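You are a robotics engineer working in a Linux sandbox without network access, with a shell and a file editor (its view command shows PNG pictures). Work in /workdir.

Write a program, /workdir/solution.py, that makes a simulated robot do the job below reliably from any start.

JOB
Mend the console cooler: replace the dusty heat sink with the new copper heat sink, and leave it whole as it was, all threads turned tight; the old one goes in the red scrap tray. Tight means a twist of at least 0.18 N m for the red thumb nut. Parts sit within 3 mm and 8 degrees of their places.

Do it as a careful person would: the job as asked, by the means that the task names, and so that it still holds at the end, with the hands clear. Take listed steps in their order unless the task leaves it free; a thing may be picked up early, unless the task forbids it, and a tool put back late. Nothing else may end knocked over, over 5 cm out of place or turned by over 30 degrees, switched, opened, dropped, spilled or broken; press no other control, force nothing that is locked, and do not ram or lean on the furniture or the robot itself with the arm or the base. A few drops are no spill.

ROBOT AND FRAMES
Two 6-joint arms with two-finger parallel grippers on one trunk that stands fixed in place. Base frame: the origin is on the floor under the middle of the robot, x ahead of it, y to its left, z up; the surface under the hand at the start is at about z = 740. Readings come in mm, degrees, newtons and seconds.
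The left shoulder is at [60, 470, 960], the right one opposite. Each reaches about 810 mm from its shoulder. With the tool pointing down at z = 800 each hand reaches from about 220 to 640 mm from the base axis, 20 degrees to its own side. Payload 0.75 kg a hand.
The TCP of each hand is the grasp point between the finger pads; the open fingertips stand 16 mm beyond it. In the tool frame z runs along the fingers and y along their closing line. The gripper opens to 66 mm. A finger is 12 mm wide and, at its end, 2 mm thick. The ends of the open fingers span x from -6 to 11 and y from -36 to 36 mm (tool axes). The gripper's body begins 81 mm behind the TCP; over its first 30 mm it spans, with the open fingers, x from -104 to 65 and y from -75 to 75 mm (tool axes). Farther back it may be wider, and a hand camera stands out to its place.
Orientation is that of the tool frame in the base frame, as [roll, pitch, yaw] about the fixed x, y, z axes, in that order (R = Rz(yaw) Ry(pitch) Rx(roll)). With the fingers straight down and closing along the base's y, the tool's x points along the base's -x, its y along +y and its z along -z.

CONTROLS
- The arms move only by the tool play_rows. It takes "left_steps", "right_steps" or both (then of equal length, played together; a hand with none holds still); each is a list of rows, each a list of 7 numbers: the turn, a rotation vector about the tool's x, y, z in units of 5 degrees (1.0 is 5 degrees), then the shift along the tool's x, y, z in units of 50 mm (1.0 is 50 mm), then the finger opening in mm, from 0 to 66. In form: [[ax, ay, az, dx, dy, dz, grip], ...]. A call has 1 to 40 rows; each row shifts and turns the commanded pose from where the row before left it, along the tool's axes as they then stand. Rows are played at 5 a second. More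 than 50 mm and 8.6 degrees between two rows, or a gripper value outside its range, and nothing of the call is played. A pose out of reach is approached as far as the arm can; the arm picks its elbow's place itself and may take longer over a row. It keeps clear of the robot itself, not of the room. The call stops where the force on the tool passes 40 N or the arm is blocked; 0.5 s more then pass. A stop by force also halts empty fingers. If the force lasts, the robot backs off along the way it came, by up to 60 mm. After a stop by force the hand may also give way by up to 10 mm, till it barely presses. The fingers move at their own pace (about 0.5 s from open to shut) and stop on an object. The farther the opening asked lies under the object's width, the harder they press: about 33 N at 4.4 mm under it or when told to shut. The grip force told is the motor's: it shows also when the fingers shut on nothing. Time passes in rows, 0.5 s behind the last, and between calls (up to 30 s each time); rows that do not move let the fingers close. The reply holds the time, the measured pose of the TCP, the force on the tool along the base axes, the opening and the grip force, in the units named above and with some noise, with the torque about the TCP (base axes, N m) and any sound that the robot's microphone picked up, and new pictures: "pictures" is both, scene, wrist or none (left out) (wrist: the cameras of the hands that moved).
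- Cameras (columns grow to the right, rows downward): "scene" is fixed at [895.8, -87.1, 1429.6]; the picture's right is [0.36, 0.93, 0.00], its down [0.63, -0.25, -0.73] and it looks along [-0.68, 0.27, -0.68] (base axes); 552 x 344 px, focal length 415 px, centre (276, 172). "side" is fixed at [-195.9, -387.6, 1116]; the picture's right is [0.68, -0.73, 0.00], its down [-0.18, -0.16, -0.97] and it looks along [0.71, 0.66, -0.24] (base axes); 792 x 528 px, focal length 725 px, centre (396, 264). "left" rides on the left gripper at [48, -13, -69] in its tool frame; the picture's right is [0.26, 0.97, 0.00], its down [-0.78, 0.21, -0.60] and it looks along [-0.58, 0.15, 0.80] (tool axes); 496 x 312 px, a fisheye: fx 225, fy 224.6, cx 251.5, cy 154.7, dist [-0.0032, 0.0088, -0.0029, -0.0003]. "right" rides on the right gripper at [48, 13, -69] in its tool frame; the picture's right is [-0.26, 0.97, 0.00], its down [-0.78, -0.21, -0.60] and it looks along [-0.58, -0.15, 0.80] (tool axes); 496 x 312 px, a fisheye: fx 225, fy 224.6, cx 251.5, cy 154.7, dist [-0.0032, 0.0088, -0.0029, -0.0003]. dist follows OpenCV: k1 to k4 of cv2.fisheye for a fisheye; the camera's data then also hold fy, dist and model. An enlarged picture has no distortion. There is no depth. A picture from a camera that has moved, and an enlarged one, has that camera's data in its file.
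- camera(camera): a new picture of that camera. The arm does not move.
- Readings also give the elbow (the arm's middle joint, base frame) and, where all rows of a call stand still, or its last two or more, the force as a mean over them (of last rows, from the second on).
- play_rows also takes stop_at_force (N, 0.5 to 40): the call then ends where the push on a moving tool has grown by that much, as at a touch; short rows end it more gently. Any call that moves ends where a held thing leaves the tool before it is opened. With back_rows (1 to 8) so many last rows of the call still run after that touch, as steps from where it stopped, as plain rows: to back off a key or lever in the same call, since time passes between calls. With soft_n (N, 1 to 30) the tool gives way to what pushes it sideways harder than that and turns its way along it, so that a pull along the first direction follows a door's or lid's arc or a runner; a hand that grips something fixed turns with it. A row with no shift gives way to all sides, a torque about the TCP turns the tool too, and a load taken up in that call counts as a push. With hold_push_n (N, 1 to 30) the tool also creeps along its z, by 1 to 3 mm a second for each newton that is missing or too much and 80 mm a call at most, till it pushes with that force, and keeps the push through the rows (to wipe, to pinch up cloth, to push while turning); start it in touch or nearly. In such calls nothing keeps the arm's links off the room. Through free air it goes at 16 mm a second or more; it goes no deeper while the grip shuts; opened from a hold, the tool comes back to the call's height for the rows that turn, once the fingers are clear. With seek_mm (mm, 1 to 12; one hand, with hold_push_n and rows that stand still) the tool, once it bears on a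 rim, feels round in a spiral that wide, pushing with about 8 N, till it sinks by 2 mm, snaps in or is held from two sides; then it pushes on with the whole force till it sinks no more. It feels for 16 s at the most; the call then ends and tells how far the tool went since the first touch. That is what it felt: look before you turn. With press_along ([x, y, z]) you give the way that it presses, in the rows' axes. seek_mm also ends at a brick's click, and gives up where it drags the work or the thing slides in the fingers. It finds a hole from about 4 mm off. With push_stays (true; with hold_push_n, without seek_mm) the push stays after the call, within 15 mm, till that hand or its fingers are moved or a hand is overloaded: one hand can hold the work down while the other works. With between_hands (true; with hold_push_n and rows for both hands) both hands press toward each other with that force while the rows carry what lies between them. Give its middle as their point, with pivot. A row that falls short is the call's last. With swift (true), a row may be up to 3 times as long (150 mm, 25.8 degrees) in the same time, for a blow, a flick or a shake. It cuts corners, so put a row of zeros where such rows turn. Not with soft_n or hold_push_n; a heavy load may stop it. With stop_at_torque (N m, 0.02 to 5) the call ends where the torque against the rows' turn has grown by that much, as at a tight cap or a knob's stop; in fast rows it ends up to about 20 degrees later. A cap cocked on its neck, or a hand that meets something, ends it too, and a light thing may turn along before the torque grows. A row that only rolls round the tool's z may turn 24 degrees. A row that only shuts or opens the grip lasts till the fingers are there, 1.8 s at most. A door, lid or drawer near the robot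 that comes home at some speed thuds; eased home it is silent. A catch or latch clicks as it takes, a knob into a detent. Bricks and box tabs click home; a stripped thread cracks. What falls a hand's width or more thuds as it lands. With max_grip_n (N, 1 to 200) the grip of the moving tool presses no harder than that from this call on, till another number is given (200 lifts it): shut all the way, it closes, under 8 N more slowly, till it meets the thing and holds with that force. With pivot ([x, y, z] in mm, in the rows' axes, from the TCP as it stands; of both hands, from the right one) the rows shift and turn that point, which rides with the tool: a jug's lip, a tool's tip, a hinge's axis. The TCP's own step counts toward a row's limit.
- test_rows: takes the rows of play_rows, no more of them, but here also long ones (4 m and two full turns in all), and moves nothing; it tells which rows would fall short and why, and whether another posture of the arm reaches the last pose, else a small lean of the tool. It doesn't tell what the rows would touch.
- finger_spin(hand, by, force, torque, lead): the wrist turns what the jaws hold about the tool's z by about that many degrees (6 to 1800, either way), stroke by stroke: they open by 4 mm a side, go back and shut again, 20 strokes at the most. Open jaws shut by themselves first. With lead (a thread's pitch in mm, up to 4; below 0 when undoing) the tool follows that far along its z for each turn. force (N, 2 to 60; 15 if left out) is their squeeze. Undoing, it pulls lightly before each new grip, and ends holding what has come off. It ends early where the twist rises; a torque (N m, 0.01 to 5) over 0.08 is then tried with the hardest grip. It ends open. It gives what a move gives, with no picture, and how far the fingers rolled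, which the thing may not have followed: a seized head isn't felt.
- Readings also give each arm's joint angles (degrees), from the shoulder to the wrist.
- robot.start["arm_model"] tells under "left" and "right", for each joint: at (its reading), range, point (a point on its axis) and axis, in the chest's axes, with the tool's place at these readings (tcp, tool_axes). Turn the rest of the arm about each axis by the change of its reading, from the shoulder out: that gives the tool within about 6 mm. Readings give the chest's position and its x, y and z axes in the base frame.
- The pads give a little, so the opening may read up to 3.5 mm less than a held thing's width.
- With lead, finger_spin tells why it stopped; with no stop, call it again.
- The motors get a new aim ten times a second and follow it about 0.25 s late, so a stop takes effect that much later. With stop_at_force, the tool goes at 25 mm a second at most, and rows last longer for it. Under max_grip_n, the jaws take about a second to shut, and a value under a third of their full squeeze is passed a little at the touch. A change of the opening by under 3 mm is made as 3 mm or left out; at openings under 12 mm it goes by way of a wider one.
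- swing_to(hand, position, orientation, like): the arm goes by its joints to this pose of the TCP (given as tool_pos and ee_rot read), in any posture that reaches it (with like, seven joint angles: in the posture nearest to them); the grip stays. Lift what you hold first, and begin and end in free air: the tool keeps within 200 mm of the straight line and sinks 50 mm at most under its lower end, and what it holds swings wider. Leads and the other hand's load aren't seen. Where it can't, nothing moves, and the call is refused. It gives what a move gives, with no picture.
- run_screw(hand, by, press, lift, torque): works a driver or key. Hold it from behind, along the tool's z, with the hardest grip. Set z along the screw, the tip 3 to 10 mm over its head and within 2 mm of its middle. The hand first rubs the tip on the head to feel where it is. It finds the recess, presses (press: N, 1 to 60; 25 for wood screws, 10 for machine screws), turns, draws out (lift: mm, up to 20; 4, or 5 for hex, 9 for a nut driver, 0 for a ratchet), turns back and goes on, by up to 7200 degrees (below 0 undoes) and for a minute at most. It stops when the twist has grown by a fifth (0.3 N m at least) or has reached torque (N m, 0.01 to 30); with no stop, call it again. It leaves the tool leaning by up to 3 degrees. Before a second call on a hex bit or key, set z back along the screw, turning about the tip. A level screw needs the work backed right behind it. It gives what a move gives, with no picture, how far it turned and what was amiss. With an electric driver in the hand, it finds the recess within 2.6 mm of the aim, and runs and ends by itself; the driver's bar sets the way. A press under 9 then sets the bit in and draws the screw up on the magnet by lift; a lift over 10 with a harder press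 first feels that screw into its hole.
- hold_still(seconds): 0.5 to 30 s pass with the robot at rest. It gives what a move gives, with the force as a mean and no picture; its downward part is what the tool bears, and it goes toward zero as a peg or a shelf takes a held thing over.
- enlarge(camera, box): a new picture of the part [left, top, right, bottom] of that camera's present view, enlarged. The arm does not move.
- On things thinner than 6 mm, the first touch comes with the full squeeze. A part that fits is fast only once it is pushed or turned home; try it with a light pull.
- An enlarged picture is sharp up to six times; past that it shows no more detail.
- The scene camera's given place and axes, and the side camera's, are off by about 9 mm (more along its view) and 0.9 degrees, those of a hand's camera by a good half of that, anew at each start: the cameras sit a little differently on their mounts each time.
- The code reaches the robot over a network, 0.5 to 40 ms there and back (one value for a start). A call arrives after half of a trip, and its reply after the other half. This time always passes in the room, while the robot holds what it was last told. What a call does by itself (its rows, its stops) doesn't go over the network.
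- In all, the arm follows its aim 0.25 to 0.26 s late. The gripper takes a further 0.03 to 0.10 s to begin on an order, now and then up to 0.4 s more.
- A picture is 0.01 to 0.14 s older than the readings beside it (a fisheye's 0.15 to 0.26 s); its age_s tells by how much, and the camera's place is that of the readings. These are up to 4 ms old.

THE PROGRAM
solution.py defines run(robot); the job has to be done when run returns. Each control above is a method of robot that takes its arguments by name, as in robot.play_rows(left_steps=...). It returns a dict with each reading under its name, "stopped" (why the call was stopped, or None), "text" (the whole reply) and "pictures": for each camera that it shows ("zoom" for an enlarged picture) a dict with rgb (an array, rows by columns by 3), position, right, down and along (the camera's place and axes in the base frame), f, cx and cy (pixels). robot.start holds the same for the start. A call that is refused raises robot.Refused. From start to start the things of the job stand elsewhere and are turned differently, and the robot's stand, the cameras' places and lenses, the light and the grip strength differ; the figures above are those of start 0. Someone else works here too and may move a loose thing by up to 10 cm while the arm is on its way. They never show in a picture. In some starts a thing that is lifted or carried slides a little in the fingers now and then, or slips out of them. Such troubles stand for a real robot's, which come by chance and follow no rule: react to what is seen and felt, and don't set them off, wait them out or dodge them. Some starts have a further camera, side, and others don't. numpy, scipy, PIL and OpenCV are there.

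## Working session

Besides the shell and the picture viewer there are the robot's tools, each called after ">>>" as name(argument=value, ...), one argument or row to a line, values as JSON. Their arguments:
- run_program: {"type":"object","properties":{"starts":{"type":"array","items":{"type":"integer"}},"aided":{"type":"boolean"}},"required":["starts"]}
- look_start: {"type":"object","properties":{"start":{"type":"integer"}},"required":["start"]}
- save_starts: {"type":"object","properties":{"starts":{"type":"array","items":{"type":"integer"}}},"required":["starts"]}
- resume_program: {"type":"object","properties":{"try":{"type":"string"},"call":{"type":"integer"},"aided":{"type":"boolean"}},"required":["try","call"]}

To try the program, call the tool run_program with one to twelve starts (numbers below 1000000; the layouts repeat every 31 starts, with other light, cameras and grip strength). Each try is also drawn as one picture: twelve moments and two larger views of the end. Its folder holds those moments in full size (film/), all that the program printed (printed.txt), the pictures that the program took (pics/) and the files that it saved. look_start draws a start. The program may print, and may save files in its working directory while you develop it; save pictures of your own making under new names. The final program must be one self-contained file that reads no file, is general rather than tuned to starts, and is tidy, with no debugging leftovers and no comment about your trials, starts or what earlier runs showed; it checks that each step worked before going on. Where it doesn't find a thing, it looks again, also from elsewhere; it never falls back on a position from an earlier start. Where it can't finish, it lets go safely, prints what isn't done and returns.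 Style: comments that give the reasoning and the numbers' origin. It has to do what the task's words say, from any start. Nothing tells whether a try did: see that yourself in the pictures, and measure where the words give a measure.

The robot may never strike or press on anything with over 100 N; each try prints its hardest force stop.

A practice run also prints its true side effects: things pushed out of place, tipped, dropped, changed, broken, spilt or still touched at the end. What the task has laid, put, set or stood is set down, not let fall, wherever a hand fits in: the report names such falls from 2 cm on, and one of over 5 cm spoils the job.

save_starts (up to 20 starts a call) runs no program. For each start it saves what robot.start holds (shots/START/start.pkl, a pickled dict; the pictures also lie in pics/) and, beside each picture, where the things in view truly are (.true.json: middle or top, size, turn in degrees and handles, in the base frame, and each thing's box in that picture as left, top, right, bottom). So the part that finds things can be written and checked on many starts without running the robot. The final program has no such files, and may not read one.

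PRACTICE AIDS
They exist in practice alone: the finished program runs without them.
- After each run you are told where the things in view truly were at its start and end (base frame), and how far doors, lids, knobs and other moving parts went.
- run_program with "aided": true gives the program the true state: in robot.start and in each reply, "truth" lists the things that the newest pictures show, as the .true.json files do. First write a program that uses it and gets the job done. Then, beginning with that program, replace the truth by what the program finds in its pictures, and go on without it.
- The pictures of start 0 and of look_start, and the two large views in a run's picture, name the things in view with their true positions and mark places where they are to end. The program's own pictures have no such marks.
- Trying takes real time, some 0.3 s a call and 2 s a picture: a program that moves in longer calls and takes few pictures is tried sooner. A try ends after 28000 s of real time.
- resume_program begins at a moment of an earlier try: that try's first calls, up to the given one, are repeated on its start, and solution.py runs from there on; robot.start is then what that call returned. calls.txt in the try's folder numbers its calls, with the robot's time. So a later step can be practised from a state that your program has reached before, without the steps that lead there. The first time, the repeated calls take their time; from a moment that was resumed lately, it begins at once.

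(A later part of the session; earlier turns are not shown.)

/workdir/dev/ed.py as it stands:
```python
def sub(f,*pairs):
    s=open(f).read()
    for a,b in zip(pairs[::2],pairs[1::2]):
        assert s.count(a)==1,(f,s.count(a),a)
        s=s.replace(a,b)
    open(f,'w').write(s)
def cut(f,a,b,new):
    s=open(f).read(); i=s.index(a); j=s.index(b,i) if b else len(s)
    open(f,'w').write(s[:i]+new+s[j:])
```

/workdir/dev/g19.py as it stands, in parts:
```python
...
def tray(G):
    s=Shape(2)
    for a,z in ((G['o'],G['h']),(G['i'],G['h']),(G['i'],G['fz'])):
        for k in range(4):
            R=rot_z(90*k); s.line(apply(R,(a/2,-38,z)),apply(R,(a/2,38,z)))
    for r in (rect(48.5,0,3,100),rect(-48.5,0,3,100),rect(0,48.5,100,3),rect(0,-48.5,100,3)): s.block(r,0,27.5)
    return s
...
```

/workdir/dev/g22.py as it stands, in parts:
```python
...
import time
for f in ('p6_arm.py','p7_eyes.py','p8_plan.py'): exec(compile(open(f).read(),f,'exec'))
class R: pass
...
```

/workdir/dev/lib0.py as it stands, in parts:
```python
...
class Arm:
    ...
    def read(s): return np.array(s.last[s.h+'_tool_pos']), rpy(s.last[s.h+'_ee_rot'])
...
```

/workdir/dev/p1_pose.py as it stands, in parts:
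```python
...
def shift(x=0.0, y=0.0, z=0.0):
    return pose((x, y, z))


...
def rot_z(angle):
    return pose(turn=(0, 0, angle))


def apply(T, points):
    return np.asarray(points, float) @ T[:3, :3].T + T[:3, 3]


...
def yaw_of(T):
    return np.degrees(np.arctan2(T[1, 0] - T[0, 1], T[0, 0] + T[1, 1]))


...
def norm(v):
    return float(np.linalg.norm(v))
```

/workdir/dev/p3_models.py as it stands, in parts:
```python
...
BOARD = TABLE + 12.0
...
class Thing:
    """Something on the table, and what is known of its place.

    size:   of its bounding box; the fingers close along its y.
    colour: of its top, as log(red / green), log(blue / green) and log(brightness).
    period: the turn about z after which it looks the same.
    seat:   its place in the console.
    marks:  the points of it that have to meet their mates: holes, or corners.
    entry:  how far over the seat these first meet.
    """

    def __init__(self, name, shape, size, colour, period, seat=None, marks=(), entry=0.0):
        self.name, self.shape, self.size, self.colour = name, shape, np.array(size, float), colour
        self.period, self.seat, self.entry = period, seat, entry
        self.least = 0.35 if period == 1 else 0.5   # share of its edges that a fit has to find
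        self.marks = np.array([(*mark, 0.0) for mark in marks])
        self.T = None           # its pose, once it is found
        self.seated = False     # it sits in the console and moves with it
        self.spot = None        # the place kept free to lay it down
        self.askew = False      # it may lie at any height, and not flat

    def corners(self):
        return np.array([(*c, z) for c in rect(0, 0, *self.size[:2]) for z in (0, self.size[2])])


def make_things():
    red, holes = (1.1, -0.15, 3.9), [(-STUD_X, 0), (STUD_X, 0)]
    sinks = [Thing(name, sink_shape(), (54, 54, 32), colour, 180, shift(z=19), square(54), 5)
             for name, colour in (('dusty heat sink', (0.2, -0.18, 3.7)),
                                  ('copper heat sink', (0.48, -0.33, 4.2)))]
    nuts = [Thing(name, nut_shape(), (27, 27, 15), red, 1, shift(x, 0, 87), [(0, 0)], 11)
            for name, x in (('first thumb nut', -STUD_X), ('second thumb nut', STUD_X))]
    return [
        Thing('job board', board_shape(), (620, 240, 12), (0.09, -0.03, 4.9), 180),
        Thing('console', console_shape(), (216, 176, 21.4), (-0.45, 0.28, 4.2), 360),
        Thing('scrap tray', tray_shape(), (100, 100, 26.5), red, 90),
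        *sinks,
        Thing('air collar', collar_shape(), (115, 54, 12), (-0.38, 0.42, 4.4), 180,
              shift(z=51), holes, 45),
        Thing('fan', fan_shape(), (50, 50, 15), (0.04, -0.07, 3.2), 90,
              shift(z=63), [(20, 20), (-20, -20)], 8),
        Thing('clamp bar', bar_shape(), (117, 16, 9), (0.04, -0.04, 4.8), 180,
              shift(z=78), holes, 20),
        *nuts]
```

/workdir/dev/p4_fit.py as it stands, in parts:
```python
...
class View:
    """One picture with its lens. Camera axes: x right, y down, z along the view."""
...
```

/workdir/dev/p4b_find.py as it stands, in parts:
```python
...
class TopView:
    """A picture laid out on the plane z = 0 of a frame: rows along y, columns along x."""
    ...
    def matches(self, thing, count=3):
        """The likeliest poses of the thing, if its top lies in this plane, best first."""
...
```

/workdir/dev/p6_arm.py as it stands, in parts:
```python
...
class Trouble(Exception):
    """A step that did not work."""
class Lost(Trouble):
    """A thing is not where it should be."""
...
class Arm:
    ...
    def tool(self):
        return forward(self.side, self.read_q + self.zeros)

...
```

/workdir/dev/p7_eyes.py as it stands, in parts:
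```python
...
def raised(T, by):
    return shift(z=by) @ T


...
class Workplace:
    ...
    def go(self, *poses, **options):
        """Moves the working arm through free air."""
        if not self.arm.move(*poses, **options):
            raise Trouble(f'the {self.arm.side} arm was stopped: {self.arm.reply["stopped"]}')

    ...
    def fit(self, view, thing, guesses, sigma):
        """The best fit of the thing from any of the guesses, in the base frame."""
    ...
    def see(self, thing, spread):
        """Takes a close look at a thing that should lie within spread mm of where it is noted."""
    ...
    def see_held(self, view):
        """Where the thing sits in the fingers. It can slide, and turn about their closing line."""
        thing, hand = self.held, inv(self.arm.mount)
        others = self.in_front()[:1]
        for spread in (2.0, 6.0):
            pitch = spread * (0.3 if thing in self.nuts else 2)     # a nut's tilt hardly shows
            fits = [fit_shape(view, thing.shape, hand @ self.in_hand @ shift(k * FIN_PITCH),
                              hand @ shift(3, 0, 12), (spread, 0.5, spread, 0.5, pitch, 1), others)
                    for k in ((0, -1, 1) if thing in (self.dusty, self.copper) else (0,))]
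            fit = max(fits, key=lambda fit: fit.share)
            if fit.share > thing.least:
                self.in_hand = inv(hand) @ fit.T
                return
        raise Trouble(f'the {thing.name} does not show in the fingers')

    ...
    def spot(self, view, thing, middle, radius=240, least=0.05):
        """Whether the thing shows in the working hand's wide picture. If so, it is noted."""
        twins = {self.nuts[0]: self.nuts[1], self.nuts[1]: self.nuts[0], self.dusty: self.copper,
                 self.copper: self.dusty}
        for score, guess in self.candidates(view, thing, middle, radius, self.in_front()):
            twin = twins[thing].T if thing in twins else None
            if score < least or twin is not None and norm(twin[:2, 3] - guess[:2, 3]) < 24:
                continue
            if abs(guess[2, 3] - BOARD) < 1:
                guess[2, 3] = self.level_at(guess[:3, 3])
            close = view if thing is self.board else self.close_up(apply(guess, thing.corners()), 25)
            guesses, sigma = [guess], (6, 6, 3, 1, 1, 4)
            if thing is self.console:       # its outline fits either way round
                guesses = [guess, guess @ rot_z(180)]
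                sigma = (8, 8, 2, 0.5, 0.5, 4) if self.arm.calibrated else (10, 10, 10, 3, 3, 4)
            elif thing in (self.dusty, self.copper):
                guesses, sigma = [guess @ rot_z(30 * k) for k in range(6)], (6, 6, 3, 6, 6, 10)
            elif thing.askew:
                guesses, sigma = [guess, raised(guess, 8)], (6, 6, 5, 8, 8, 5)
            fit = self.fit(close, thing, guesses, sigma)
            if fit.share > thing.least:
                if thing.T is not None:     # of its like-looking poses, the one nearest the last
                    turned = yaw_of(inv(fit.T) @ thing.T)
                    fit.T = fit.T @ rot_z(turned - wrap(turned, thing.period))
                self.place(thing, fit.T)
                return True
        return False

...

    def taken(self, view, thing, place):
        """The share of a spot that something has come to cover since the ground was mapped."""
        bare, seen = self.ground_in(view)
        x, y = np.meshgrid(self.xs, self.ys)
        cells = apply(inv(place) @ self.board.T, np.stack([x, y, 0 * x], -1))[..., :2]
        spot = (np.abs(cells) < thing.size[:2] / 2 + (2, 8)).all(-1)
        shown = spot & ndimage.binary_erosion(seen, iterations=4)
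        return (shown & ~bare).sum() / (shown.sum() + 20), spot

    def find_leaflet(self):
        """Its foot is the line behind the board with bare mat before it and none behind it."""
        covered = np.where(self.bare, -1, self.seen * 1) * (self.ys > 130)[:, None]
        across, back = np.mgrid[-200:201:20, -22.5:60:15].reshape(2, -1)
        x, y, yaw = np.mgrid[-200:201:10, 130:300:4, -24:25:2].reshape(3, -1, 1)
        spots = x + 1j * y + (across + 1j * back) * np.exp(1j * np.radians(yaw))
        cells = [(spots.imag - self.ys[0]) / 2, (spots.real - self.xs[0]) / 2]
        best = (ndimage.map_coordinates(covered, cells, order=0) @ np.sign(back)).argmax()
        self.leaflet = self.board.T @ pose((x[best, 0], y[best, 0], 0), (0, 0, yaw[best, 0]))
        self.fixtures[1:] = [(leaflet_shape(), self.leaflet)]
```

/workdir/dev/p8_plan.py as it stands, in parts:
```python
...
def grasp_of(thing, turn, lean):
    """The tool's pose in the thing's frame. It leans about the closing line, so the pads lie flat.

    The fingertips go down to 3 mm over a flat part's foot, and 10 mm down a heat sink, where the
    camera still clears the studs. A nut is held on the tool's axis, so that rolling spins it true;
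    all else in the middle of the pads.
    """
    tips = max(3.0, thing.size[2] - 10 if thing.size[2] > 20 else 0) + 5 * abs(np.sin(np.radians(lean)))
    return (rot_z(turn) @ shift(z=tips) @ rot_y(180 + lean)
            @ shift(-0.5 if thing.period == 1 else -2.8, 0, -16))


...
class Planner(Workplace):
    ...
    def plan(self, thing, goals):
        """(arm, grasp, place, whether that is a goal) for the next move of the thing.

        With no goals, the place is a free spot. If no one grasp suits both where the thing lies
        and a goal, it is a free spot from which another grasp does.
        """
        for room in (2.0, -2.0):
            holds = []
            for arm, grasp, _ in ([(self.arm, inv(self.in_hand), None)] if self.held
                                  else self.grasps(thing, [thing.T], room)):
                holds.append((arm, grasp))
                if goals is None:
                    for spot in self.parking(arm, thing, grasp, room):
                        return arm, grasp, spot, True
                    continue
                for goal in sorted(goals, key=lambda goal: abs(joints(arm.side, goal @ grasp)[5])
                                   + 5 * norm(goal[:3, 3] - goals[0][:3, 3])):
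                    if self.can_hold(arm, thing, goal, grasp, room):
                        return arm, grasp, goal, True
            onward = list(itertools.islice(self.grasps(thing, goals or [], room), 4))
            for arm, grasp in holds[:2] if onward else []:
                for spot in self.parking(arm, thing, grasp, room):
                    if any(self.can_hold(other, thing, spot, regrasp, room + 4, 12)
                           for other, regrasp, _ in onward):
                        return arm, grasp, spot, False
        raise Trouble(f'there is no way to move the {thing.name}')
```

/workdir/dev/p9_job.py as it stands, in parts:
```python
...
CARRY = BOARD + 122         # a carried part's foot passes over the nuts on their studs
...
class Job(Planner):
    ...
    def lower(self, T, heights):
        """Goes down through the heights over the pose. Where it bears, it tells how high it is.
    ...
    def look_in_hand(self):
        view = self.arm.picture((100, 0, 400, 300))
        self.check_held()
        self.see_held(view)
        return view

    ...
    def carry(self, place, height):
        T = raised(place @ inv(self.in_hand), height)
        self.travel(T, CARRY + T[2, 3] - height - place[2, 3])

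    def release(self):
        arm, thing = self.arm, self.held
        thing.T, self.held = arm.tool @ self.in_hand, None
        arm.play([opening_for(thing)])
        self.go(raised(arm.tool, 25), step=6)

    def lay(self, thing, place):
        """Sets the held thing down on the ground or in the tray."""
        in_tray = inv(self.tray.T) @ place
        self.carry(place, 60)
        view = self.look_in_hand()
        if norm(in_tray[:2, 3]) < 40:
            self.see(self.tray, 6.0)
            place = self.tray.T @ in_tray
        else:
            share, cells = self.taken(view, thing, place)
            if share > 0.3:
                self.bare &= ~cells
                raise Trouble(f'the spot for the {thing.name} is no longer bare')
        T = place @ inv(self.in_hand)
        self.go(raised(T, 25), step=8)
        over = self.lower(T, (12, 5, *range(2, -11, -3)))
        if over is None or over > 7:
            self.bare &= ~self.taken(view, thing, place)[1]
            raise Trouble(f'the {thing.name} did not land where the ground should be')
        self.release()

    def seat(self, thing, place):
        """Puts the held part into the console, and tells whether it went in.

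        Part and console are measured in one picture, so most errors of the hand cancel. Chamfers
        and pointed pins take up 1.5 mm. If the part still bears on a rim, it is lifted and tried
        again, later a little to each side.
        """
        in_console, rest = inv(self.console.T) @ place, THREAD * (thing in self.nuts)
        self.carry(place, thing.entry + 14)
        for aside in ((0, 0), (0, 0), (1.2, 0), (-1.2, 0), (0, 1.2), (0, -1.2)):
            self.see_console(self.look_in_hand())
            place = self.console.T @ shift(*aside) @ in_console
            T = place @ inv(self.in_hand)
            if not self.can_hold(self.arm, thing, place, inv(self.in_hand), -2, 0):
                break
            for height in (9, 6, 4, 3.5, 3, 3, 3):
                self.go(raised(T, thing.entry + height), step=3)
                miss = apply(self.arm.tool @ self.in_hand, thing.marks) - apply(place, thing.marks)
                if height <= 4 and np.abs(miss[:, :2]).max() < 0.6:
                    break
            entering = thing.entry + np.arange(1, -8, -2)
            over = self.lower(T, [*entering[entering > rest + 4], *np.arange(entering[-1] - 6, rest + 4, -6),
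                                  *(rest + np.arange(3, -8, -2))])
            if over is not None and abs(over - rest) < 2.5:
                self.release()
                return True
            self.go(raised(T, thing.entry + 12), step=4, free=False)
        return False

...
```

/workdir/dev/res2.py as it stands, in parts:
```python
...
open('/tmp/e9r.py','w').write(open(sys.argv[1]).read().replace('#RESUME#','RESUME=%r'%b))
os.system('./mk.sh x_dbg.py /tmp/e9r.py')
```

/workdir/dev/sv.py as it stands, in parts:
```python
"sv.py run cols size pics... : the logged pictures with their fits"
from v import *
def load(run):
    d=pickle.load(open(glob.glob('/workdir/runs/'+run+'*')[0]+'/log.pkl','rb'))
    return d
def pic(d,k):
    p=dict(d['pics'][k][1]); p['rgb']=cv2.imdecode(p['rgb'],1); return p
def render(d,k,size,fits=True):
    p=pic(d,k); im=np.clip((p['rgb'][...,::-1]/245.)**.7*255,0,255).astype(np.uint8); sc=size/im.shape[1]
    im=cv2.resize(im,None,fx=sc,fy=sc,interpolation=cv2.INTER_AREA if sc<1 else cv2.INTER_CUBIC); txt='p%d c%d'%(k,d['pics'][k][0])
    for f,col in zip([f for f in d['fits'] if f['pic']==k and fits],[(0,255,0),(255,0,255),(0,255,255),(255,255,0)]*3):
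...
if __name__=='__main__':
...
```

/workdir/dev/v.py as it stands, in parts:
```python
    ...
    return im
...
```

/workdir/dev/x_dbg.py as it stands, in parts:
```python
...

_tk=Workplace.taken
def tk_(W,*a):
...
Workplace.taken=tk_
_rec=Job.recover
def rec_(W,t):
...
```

```bash
cd /workdir; cut -c1-250 runs/034_start2/log.txt | grep -v "lift miss\|grip \|rolled\|rise\|fit p.* console 0.[6-9]\|fit p.*nut 0.[5-9]" | head -120
```

```text
   0     0 STEP look the workplace over
   4     7   cand p0 console [('0.20', 362, -2), ('0.15', 323, -392), ('0.09', 425, -476)]
   7    12   cand p1 console [('0.08', 380, -5), ('0.04', 290, 103), ('0.04', 461, -113)]
   9    14   fit p2 console 0.36 1240 moved [-4.8 -6.1 -5.9 -4.4  1.1  0.3]
  12    19   cand p3 console [('0.21', 341, -503), ('0.08', 455, -572), ('0.08', 257, -401)]
  14    21   fit p4 console 0.17 1179 moved [-4.8 -2.8 -4.6 -3.6  2.7  0.2]
  16    23   fit p5 console 0.13 836 moved [  9.9  -3.7 -11.3  -0.4  -2.8  -8.1]
  18    24   fit p6 console 0.22 794 moved [ 21.9   0.1 -11.6   1.    0.4   3.3]
  19    24   cand p7 console [('0.21', 332, -449), ('0.13', 350, 7), ('0.11', 566, -287)]
  22    29   cand p8 console [('0.20', 377, -521), ('0.11', 284, -425), ('0.09', 275, -605)]
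  24    30   fit p9 console 0.13 1230 moved [-6.8  7.3  9.  -1.4 -2.8 -4.1]
  26    32   fit p10 console 0.18 1080 moved [  1.4 -10.3  -7.9   1.8   0.4 173.4]
  28    34   fit p11 console 0.16 1200 moved [ -11.1    5.5    6.4    2.2   -5.9 -166.7]
  32    41   cand p12 console [('0.09', 365, 4), ('0.04', 485, -62), ('0.04', 479, 97)]
  51    72 calibrated left [ 1.06  0.46 -0.64 -1.72  0.65  2.63] [ 40.87 -13.96 -66.08] console [363.61  -2.46 752.01] -90.6
  54    78   cand p20 job board [('0.36', 383, 5), ('0.28', 620, 110), ('0.25', 395, 200)]
  54    78   fit p20 job board 0.95 120 moved [-1.6  2.8 -2.   0.5  0.1 -1.1]
  57    86   cand p21 scrap tray [('0.20', 457, 243), ('0.04', 540, 234), ('0.02', 385, 263)]
  59    87   fit p22 scrap tray 0.89 115 moved [ 0.1 -0.9 -1.9 -1.3 -0.2  0.2]
  59    87   cand p22 copper heat sink [('0.05', 462, 282), ('0.05', 405, 258), ('0.05', 486, 248)]
  62    92   cand p23 copper heat sink [('0.04', 451, 185), ('0.04', 503, 240), ('0.03', 413, 246)]
  65    97   cand p24 copper heat sink [('0.23', 400, -165), ('0.11', 388, -125), ('0.08', 442, -164)]
  67    99   fit p25 copper heat sink 0.91 1023 moved [ 0.9 -6.8 -0.8 -0.1  0.2 -5.9]
  70   104 STEP take off the first thumb nut
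 118   196   plan first thumb nut left lean 0 [352. 233. 752.] -95 True
 126   209   lower None 2:3.4(-0.1,-0.5)4 0:0.0(0.5,0.2)4
 131   214   lifted False
 136   220   held p37 first thumb nut 0.65 189 moved [-0.1 -0.1 -0.1 -0.1 -0.1 -0. ]
 136   220   taken 0.43
 136   220 RECOVER the spot for the first thumb nut is no longer bare | console 355 -2 801 y-91 t0; copper 398 -171 768 y10 t0; collar 360 -2 813 y-92 t0; fan 360 -3 822 y-92 t0; bar 360 -2 834 y-92 t0; nut 352 236 822 y61 t1; nut 358 -50 846 y-91 t0
 138   224   plan first thumb nut left lean 0 [474. 351. 740.] -95 True
 141   227   held p38 first thumb nut 0.72 189 moved [-0.1 -0.   0.2  0.   0.  -0. ]
 141   227   taken 0.57
 141   227 RECOVER the spot for the first thumb nut is no longer bare | console 355 -2 801 y-91 t0; copper 398 -171 768 y10 t0; collar 360 -2 813 y-92 t0; fan 360 -3 822 y-92 t0; bar 360 -2 834 y-92 t0; nut 473 349 807 y61 t1; nut 358 -50 846 y-91 t0
 143   231   plan first thumb nut left lean 0 [479. 399. 740.] -95 True
 146   234   held p39 first thumb nut 0.72 189 moved [-0.  -0.   0.   0.1 -0.  -0. ]
 146   234   taken 0.68
 146   234 RECOVER the spot for the first thumb nut is no longer bare | console 355 -2 801 y-91 t0; copper 398 -171 768 y10 t0; collar 360 -2 813 y-92 t0; fan 360 -3 822 y-92 t0; bar 360 -2 834 y-92 t0; nut 478 397 809 y61 t1; nut 358 -50 846 y-91 t0
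 148   238   plan first thumb nut left lean 0 [543. 402. 740.] -80 True
 151   241   held p40 first thumb nut 0.72 189 moved [-0.   0.  -0.  -0.1  0.1  0. ]
 151   241   taken 0.30
 159   250   lower -2.6 12:12.3(0.8,-0.2)3 5:5.1(0.2,-2.3)3 2:3.6(2.3,-1.0)3 -1:-0.7(0.7,-0.5)2 -4:-1.4(1.8,-0.7)3 -7:-2.6(2.9,-0.7)11 -10:-2.5(2.7,-1.7)-1
 161   253 STEP take off the second thumb nut
 179   288 calibrated right [-0.17 -0.52  1.23  1.08 -3.08 -2.63] [ 55.73  11.83 -75.54] console [364.32  -2.73 752.14] -90.8
 231   381   plan second thumb nut right lean 0 [ 318. -165.  752.] -95 True
 239   394   lower None 2:2.4(0.2,0.3)3 0:0.4(-0.6,0.2)3
 244   398   lifted False
 249   404   held p57 second thumb nut 0.81 186 moved [-0.9  0.8 -0.6  0.2  0.4 -0.1]
 249   404   taken 0.20
 256   413   lower -1.4 12:12.4(-0.9,0.3)3 5:5.0(-0.0,0.5)3 2:1.5(-1.0,0.0)3 -1:-1.0(-0.7,-0.1)7 -4:-1.4(-0.4,0.3)11 -7:-1.4(-0.4,0.1)-3
 258   415 STEP take off the clamp bar
 258   415   plan clamp bar right lean 0 [ 528. -151.  740.] 85 True
 266   424   lower None 2:2.2(-0.3,0.4)0 0:-1.9(-0.2,0.4)4
 279   442   held p59 clamp bar 0.91 235 moved [-0.5  0.6 -0.   1.   0.3 -0.1]
 279   442   taken 0.64
 279   442 RECOVER the spot for the clamp bar is no longer bare | console 355 -2 801 y-92 t0; copper 398 -171 768 y10 t0; collar 360 -2 813 y-92 t0; fan 360 -2 822 y-92 t0; bar 522 -154 806 y84 t1; nut 545 398 747 y77 t0; nut 314 -165 759 y53 t0; dus
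 281   446   plan clamp bar right lean 1 [ 360. -241.  752.] -20 True
 284   455   held p60 clamp bar 0.78 234 moved [-0.   0.1 -0.3  0.4  0.3  0. ]
 284   455   taken 0.13
 291   463   lower -1.6 12:12.0(-1.3,0.8)3 5:4.5(-0.5,0.8)3 2:1.5(-0.4,0.2)2 -1:-0.9(-0.1,0.7)3 -4:-1.6(0.3,1.1)10 -7:-1.7(0.2,1.1)-3
 293   466 STEP take off the fan
 293   466   plan fan right lean 0 [ 560. -250.  740.] -35 True
 301   476   lower None 2:1.8(-0.1,-1.1)1 0:-1.4(0.0,-0.6)1
 302   478 RECOVER the fan is not where it was | console 355 -2 801 y-92 t0; copper 398 -171 768 y10 t0; collar 361 -2 813 y-92 t0; fan 361 -2 822 y-91 t0; bar 357 -240 756 y-21 t0; nut 545 398 747 y77 t0; nut 314 -165 759 y53 t0; dusty  360 -2 787 y
 308   487   cand p62 fan [('0.29', 376, 8), ('0.28', 365, -3), ('0.14', 166, 195), ('0.12', 164, 156)]
 310   489   fit p63 fan 0.59 95 moved [-0.6  0.2  9.6  1.9  1.3  0.1]
 310   489 RECOVER there is no way to move the fan | console 355 -2 801 y-92 t0; copper 398 -171 768 y10 t0; collar 360 -2 813 y-91 t0; fan 361 -2 822 y-91 t0; bar 357 -240 756 y-21 t0; nut 545 398 747 y77 t0; nut 314 -165 759 y53 t0; dusty  360 -2 7
 312   492 RECOVER there is no way to move the fan | console 355 -2 801 y-92 t0; copper 398 -171 768 y10 t0; collar 360 -2 813 y-91 t0; fan 361 -2 822 y-91 t0; bar 357 -240 756 y-21 t0; nut 545 398 747 y77 t0; nut 314 -165 759 y53 t0; dusty  360 -2 7
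 314   496 RECOVER there is no way to move the fan | console 355 -2 801 y-92 t0; copper 398 -171 768 y10 t0; collar 360 -2 813 y-91 t0; fan 361 -2 822 y-91 t0; bar 357 -240 756 y-21 t0; nut 545 398 747 y77 t0; nut 314 -165 759 y53 t0; dusty  360 -2 7
 316   499 RECOVER there is no way to move the fan | console 355 -2 801 y-92 t0; copper 398 -171 768 y10 t0; collar 360 -2 813 y-91 t0; fan 361 -2 822 y-91 t0; bar 357 -240 756 y-21 t0; nut 545 398 747 y77 t0; nut 314 -165 759 y53 t0; dusty  360 -2 7
 318   502 RECOVER there is no way to move the fan | console 355 -2 801 y-92 t0; copper 398 -171 768 y10 t0; collar 360 -2 813 y-91 t0; fan 361 -2 822 y-91 t0; bar 357 -240 756 y-21 t0; nut 545 398 747 y77 t0; nut 314 -165 759 y53 t0; dusty  360 -2 7
 320   506 RECOVER there is no way to move the fan | console 355 -2 801 y-92 t0; copper 398 -171 768 y10 t0; collar 360 -2 813 y-91 t0; fan 361 -2 822 y-91 t0; bar 357 -240 756 y-21 t0; nut 545 398 747 y77 t0; nut 314 -165 759 y53 t0; dusty  360 -2 7
 321   508    TEXT None ['right hand out of reach, approached as far as the arm can: row 4 (row 4: joint 5 at its end (1 is at the shoulder); short by 4.0 mm and 0.0 degrees)']
 321   508 RECOVER the right arm was stopped: None | console 355 -2 801 y-92 t0; copper 398 -171 768 y10 t0; collar 360 -2 813 y-91 t0; fan 361 -2 822 y-91 t0; bar 357 -240 756 y-21 t0; nut 545 398 747 y77 t0; nut 314 -165 759 y53 t0; dusty  360 -2 7
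 322   509    TEXT None ['right hand out of reach, approached as far as the arm can: row 3 (row 3: joint 5 at its end (1 is at the shoulder); short by 5.0 mm and 0.0 degrees)']
 322   509 RECOVER the right arm was stopped: None | console 355 -2 801 y-92 t0; copper 398 -171 768 y10 t0; collar 360 -2 813 y-91 t0; fan 361 -2 822 y-91 t0; bar 357 -240 756 y-21 t0; nut 545 398 747 y77 t0; nut 314 -165 759 y53 t0; dusty  360 -2 7
 323   510    TEXT None ['right hand out of reach, approached as far as the arm can: row 3 (row 3: joint 5 at its end (1 is at the shoulder); short by 5.0 mm and 0.0 degrees)']
 323   510 Traceback (most recent call last):
  File "solution.py", line 1899, in run
    say('STEP',name); W.persist(*step)
                      ~~~~~~~~~^^^^^^^
  File "solution.py", line 1554, in persist
    raise trouble or Trouble('ten attempts did not do it')
  File "solution.py", line 1548, in persist
    self.recover(trouble)
    ~~~~~~~~~~~~^^^^^^^^^
  File "solution.py", line 1859, in rec_
    say('RECOVER',t,'|',truth_line()); return _rec(W,t)
                                              ~~~~^^^^^
  File "solution.py", line 1565, in recover
    self.back_off()
    ~~~~~~~~~~~~~^^
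  File "solution.py", line 1561, in back_off
    self.go(raised(arm.tool, 25), step=4, free=False)
    ~~~~~~~^^^^^^^^^^^^^^^^^^^^^^^^^^^^^^^^^^^^^^^^^^
  File "solution.py", line 1848, in go_
    try: _go(W,*p,**k)
         ~~~^^^^^^^^^^
  File "solution.py", line 1385, in go
    super().go(*poses, **options)
    ~~~~~~~~~~^^^^^^^^^^^^^^^^^^^
  File "solution.py", line 872, in go
    raise Trouble(f'the {self.arm.side} arm was stopped: {self.arm.reply["stopped"]}')
<run_path>.Trouble: the right arm was stopped: None
```

```bash
cd /workdir/dev; grep -n "grip" ../runs/034_start2/log.txt | cut -c1-150 | tail -8; python3 sv.py 034_start2 4 380 1 2 12 13 37n 38n 39n 59n 61 62 63 24n; cp /tmp/m.png /tmp/m2.png; python3 sv.py 034_start1 4 380 27n 28n 29n 30n 31n 33n 10n 12n 15n 16n 9 17
```

```text
103: 203   327   grip 26.5 9.8 [-3.1, -3.9, 0.1] [362.3 -51.  860.5]
108: 208   338   grip 26.5 9.9 [0.6, -0.7, 0.3] [362.4 -50.2 861.3]
113: 215   350   grip 26.5 9.7 [-1.3, -2.5, -0.7] [361.9 -51.1 860.9]
118: 220   360   grip 26.5 9.6 [3.9, 5.6, 0.0] [362.3 -50.7 862.3]
123: 226   370   grip 26.5 9.8 [3.9, 6.3, 1.9] [362.6 -50.2 863.2]
131: 240   396   grip 26.9 19.0 [1.8, 0.8, -0.7] [363.  -50.8 863.5]
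145: 271   429   grip 15.2 19.2 [2.7, 4.8, 0.9] [364.2   0.9 848.8]
163: 302   478   grip 53.0 19.5 [-2.8, -4.0, 0.1] [364.4  -0.6 830.8]
```

View /tmp/m2.png

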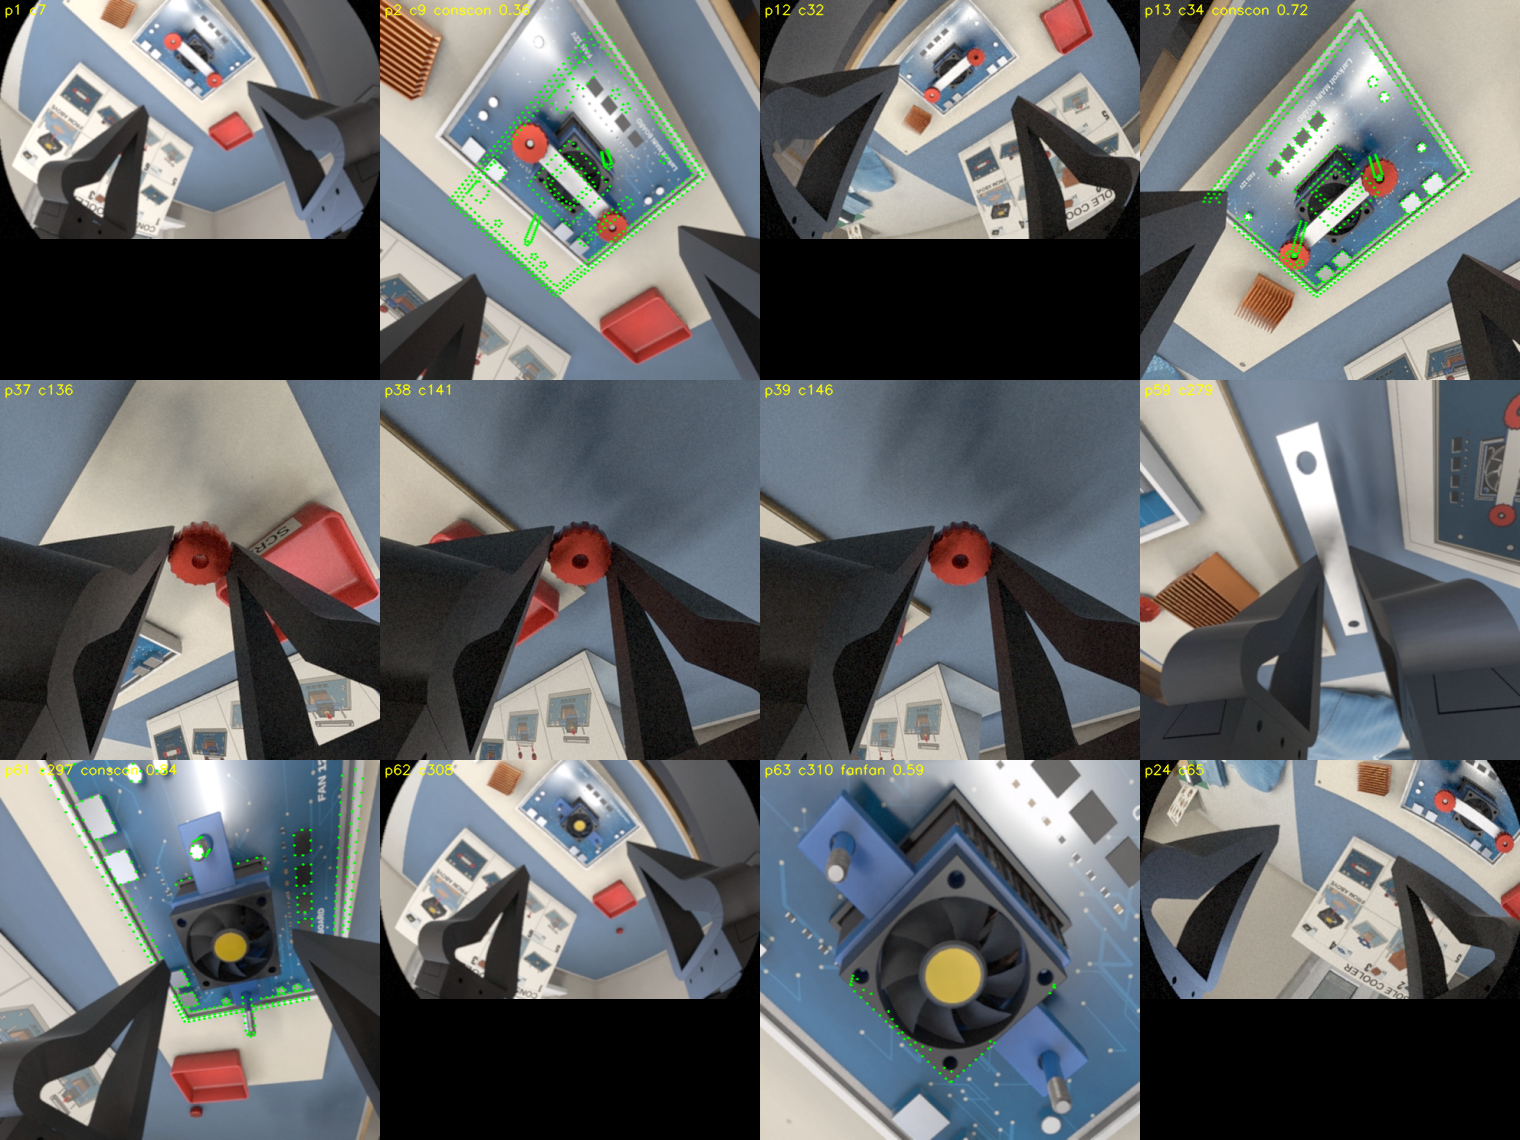

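View /tmp/m.png

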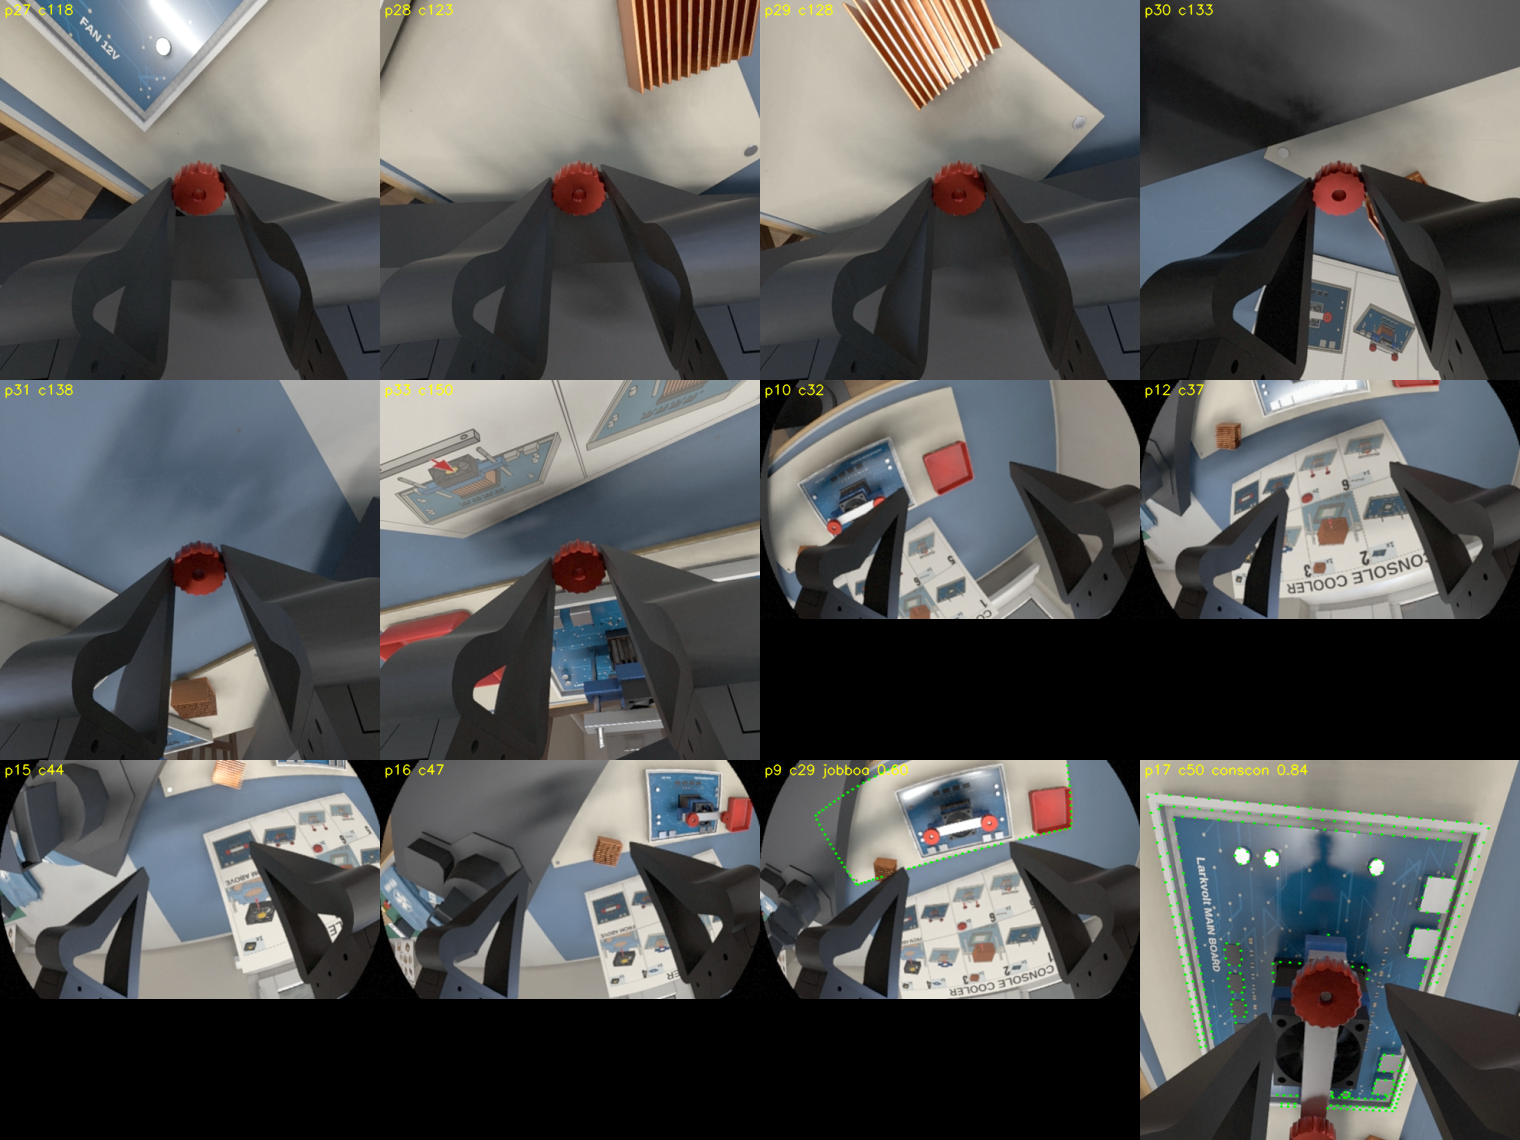

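```bash
cd /workdir/dev; python3 - <<'E'
exec(open('ed.py').read())
f='p7_eyes.py'
cut(f,'    def taken(self','    def find_leaflet','''    def strike_off(self, thing, place):
        """Notes that the ground under that pose is not bare after all."""
        x, y = np.meshgrid(self.xs, self.ys)
        cells = apply(inv(place) @ self.board.T, np.stack([x, y, 0 * x], -1))[..., :2]
        self.bare &= (np.abs(cells) > thing.size[:2] / 2 + (10, 20)).any(-1)

''')
sub(f,'''            if thing is self.console:       # its outline fits either way round
                guesses = [guess, guess @ rot_z(180)]
''','''            if thing is self.console:       # under glare its outline may match any way round
                guesses = [guess @ rot_z(90 * k) for k in range(4)]
''',
'''            if fit.share > thing.least:
                if thing.T is not None: ''','''            # Seen from above, over half of a thing's edges show; a fit that hides them is wrong.
            if fit.share > thing.least and fit.count > 0.35 * len(thing.shape.points):
                if thing.T is not None: ''')
f='p9_job.py'
cut(f,'    def lay(self','    def seat(self','''    def lay(self, thing, place):
        """Sets the held thing down on the ground or in the tray. The last 45 mm are felt, since
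        something as tall as a heat sink may have been put there."""
        in_tray = inv(self.tray.T) @ place
        self.carry(place, 60)
        self.look_in_hand()
        if norm(in_tray[:2, 3]) < 40:
            self.see(self.tray, 6.0)
            place = self.tray.T @ in_tray
        T = place @ inv(self.in_hand)
        self.go(raised(T, 45), step=8)
        over = self.lower(T, (*range(37, 4, -8), *range(2, -11, -3)))
        if over is None or over > 6:
            self.strike_off(thing, place)
            raise Trouble(f'the {thing.name} did not land where the ground should be')
        self.release()

''')
sub(f,'''        self.go(raised(arm.tool, 25), step=4, free=False)
        self.go(raised(arm.tool, max(CARRY + 19 - arm.tool[2, 3], 0)), step=10)
''','''        if arm.tool[2, 3] < CARRY + 19:
            self.go(raised(arm.tool, 25), step=4, free=False)
            self.go(raised(arm.tool, max(CARRY + 19 - arm.tool[2, 3], 0)), step=10)
''')
f='p8_plan.py'
sub(f,'''    The fingertips go down to 3 mm over a flat part's foot, and 10 mm down a heat sink, where the
    camera still clears the studs. A nut is held on the tool's axis, so that rolling spins it true;
    all else in the middle of the pads.
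    """
    tips = max(3.0, thing.size[2] - 10 if thing.size[2] > 20 else 0) + 5 * abs(np.sin(np.radians(lean)))
''','''    A nut is held on the tool's axis, so that rolling spins it true; all else in the middle of
    the pads.
    """
    tips = thing.tips + 5 * abs(np.sin(np.radians(lean)))
''',
'''        raise Trouble(f'there is no way to move the {thing.name}')''','''        raise Trouble(f'there is no place for the {thing.name}') if self.held else Lost(thing)''')
f='p3_models.py'
sub(f,'''    seat:   its place in the console.
''','''    tips:   the fingertips' height over its foot. They stay clear of the part beneath, though the
            hand be 3 mm low; on a heat sink the camera then clears the studs.
    seat:   its place in the console.
''','period, seat=None, marks=(), entry=0.0):','period, tips=0.0, seat=None, marks=(), entry=0.0):',
'self.period, self.seat, self.entry = period, seat, entry','self.period, self.tips, self.seat, self.entry = period, tips, seat, entry',
'colour, 180, shift(z=19)','colour, 180, 22, shift(z=19)','red, 1, shift(x','red, 1, 3, shift(x',
'''4.4), 180,
              shift(z=51)''','''4.4), 180,
              5, shift(z=51)''','''90,
              shift(z=63)''','''90,
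              6, shift(z=63)''','''180,
              shift(z=78)''','''180,
              3.5, shift(z=78)''','(216, 176, 21.4)','(216, 176, 18.2)')
cut('x_dbg.py','_tk=Workplace.taken','_rec=Job.recover','')
E
cat v.py | head -30; cat > g24.py <<'E'
from sv import *
import sys
for run,ks in (('034_start2',(1,12)),('034_start1',(1,)),('019',(1,))):
    d=load(run)
    for k in ks:
        v=View(pic(d,k)); v.pose=v.told
        for z in (21.4,18.2):
            t=make_things()[1]; t.size[2]=z
            span=np.arange(-240,240,3.)
            print(run,k,z,[('%.2f'%s,int(T[0,3]),int(T[1,3]),int(yaw_of(T))) for s,T in TopView(v,shift(380,0,BOARD+z),span,span).matches(t)])
E
python3 g24.py
```

```text
import pickle,sys,glob,json,os
for _f in sorted(glob.glob('/workdir/dev/p[0-5]*_*.py')): exec(compile(open(_f).read(),_f,'exec'))
np.set_printoptions(precision=2,suppress=True,linewidth=170)
def reading(r,h):
    T=np.eye(4); T[:3,:3]=Rotation.from_euler('xyz',r[h+'_ee_rot'],degrees=True).as_matrix(); T[:3,3]=r[h+'_tool_pos']; return T
def draw(view,items,scale=2,img=None):
    im=cv2.resize(view.rgb[...,::-1],None,fx=scale,fy=scale,interpolation=cv2.INTER_CUBIC) if img is None else img
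    for (shape,T,others),col in zip(items,[(0,255,0),(255,0,255),(0,255,255),(255,255,0),(0,128,255),(255,128,0),(0,0,255)]*3):
        p,t,_=seen_edges(view,shape,T,others)
        for u in view.project(p): cv2.circle(im,tuple(np.rint(((u+.5)*scale-.5)*16).astype(int)),14,col,-1,cv2.LINE_AA,4)
    return im
def grid(ims,cols,out='/tmp/m.png'):
    h=max(i.shape[0] for i in ims); w=max(i.shape[1] for i in ims)
    W=np.zeros((h*((len(ims)+cols-1)//cols),w*cols,3),np.uint8)
    for k,i in enumerate(ims): W[h*(k//cols):h*(k//cols)+i.shape[0],w*(k%cols):w*(k%cols)+i.shape[1]]=i
    cv2.imwrite(out,W)
034_start2 1 21.4 [('0.08', 380, -6, 175), ('0.05', 281, 138, 88), ('0.04', 551, -132, 81)]
034_start2 1 18.2 [('0.10', 356, -21, 86), ('0.06', 479, 54, 86), ('0.05', 281, 138, 88)]
034_start2 12 21.4 [('0.09', 365, 3, 88), ('0.05', 488, -78, 86), ('0.04', 482, 81, 98)]
034_start2 12 18.2 [('0.10', 368, 3, 88), ('0.05', 491, -48, 166), ('0.04', 563, -159, 86)]
034_start1 1 21.4 [('0.12', 404, -126, 44), ('0.05', 506, -33, 39), ('0.05', 605, 144, 137)]
034_start1 1 18.2 [('0.14', 401, -117, 39), ('0.05', 605, 147, 137), ('0.05', 512, -36, 32)]
019 1 21.4 [('0.07', 374, 105, 93), ('0.04', 488, 36, 156), ('0.03', 479, 186, 30)]
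019 1 18.2 [('0.08', 377, 105, 93), ('0.04', 494, 33, 156), ('0.03', 482, 186, 28)]
```

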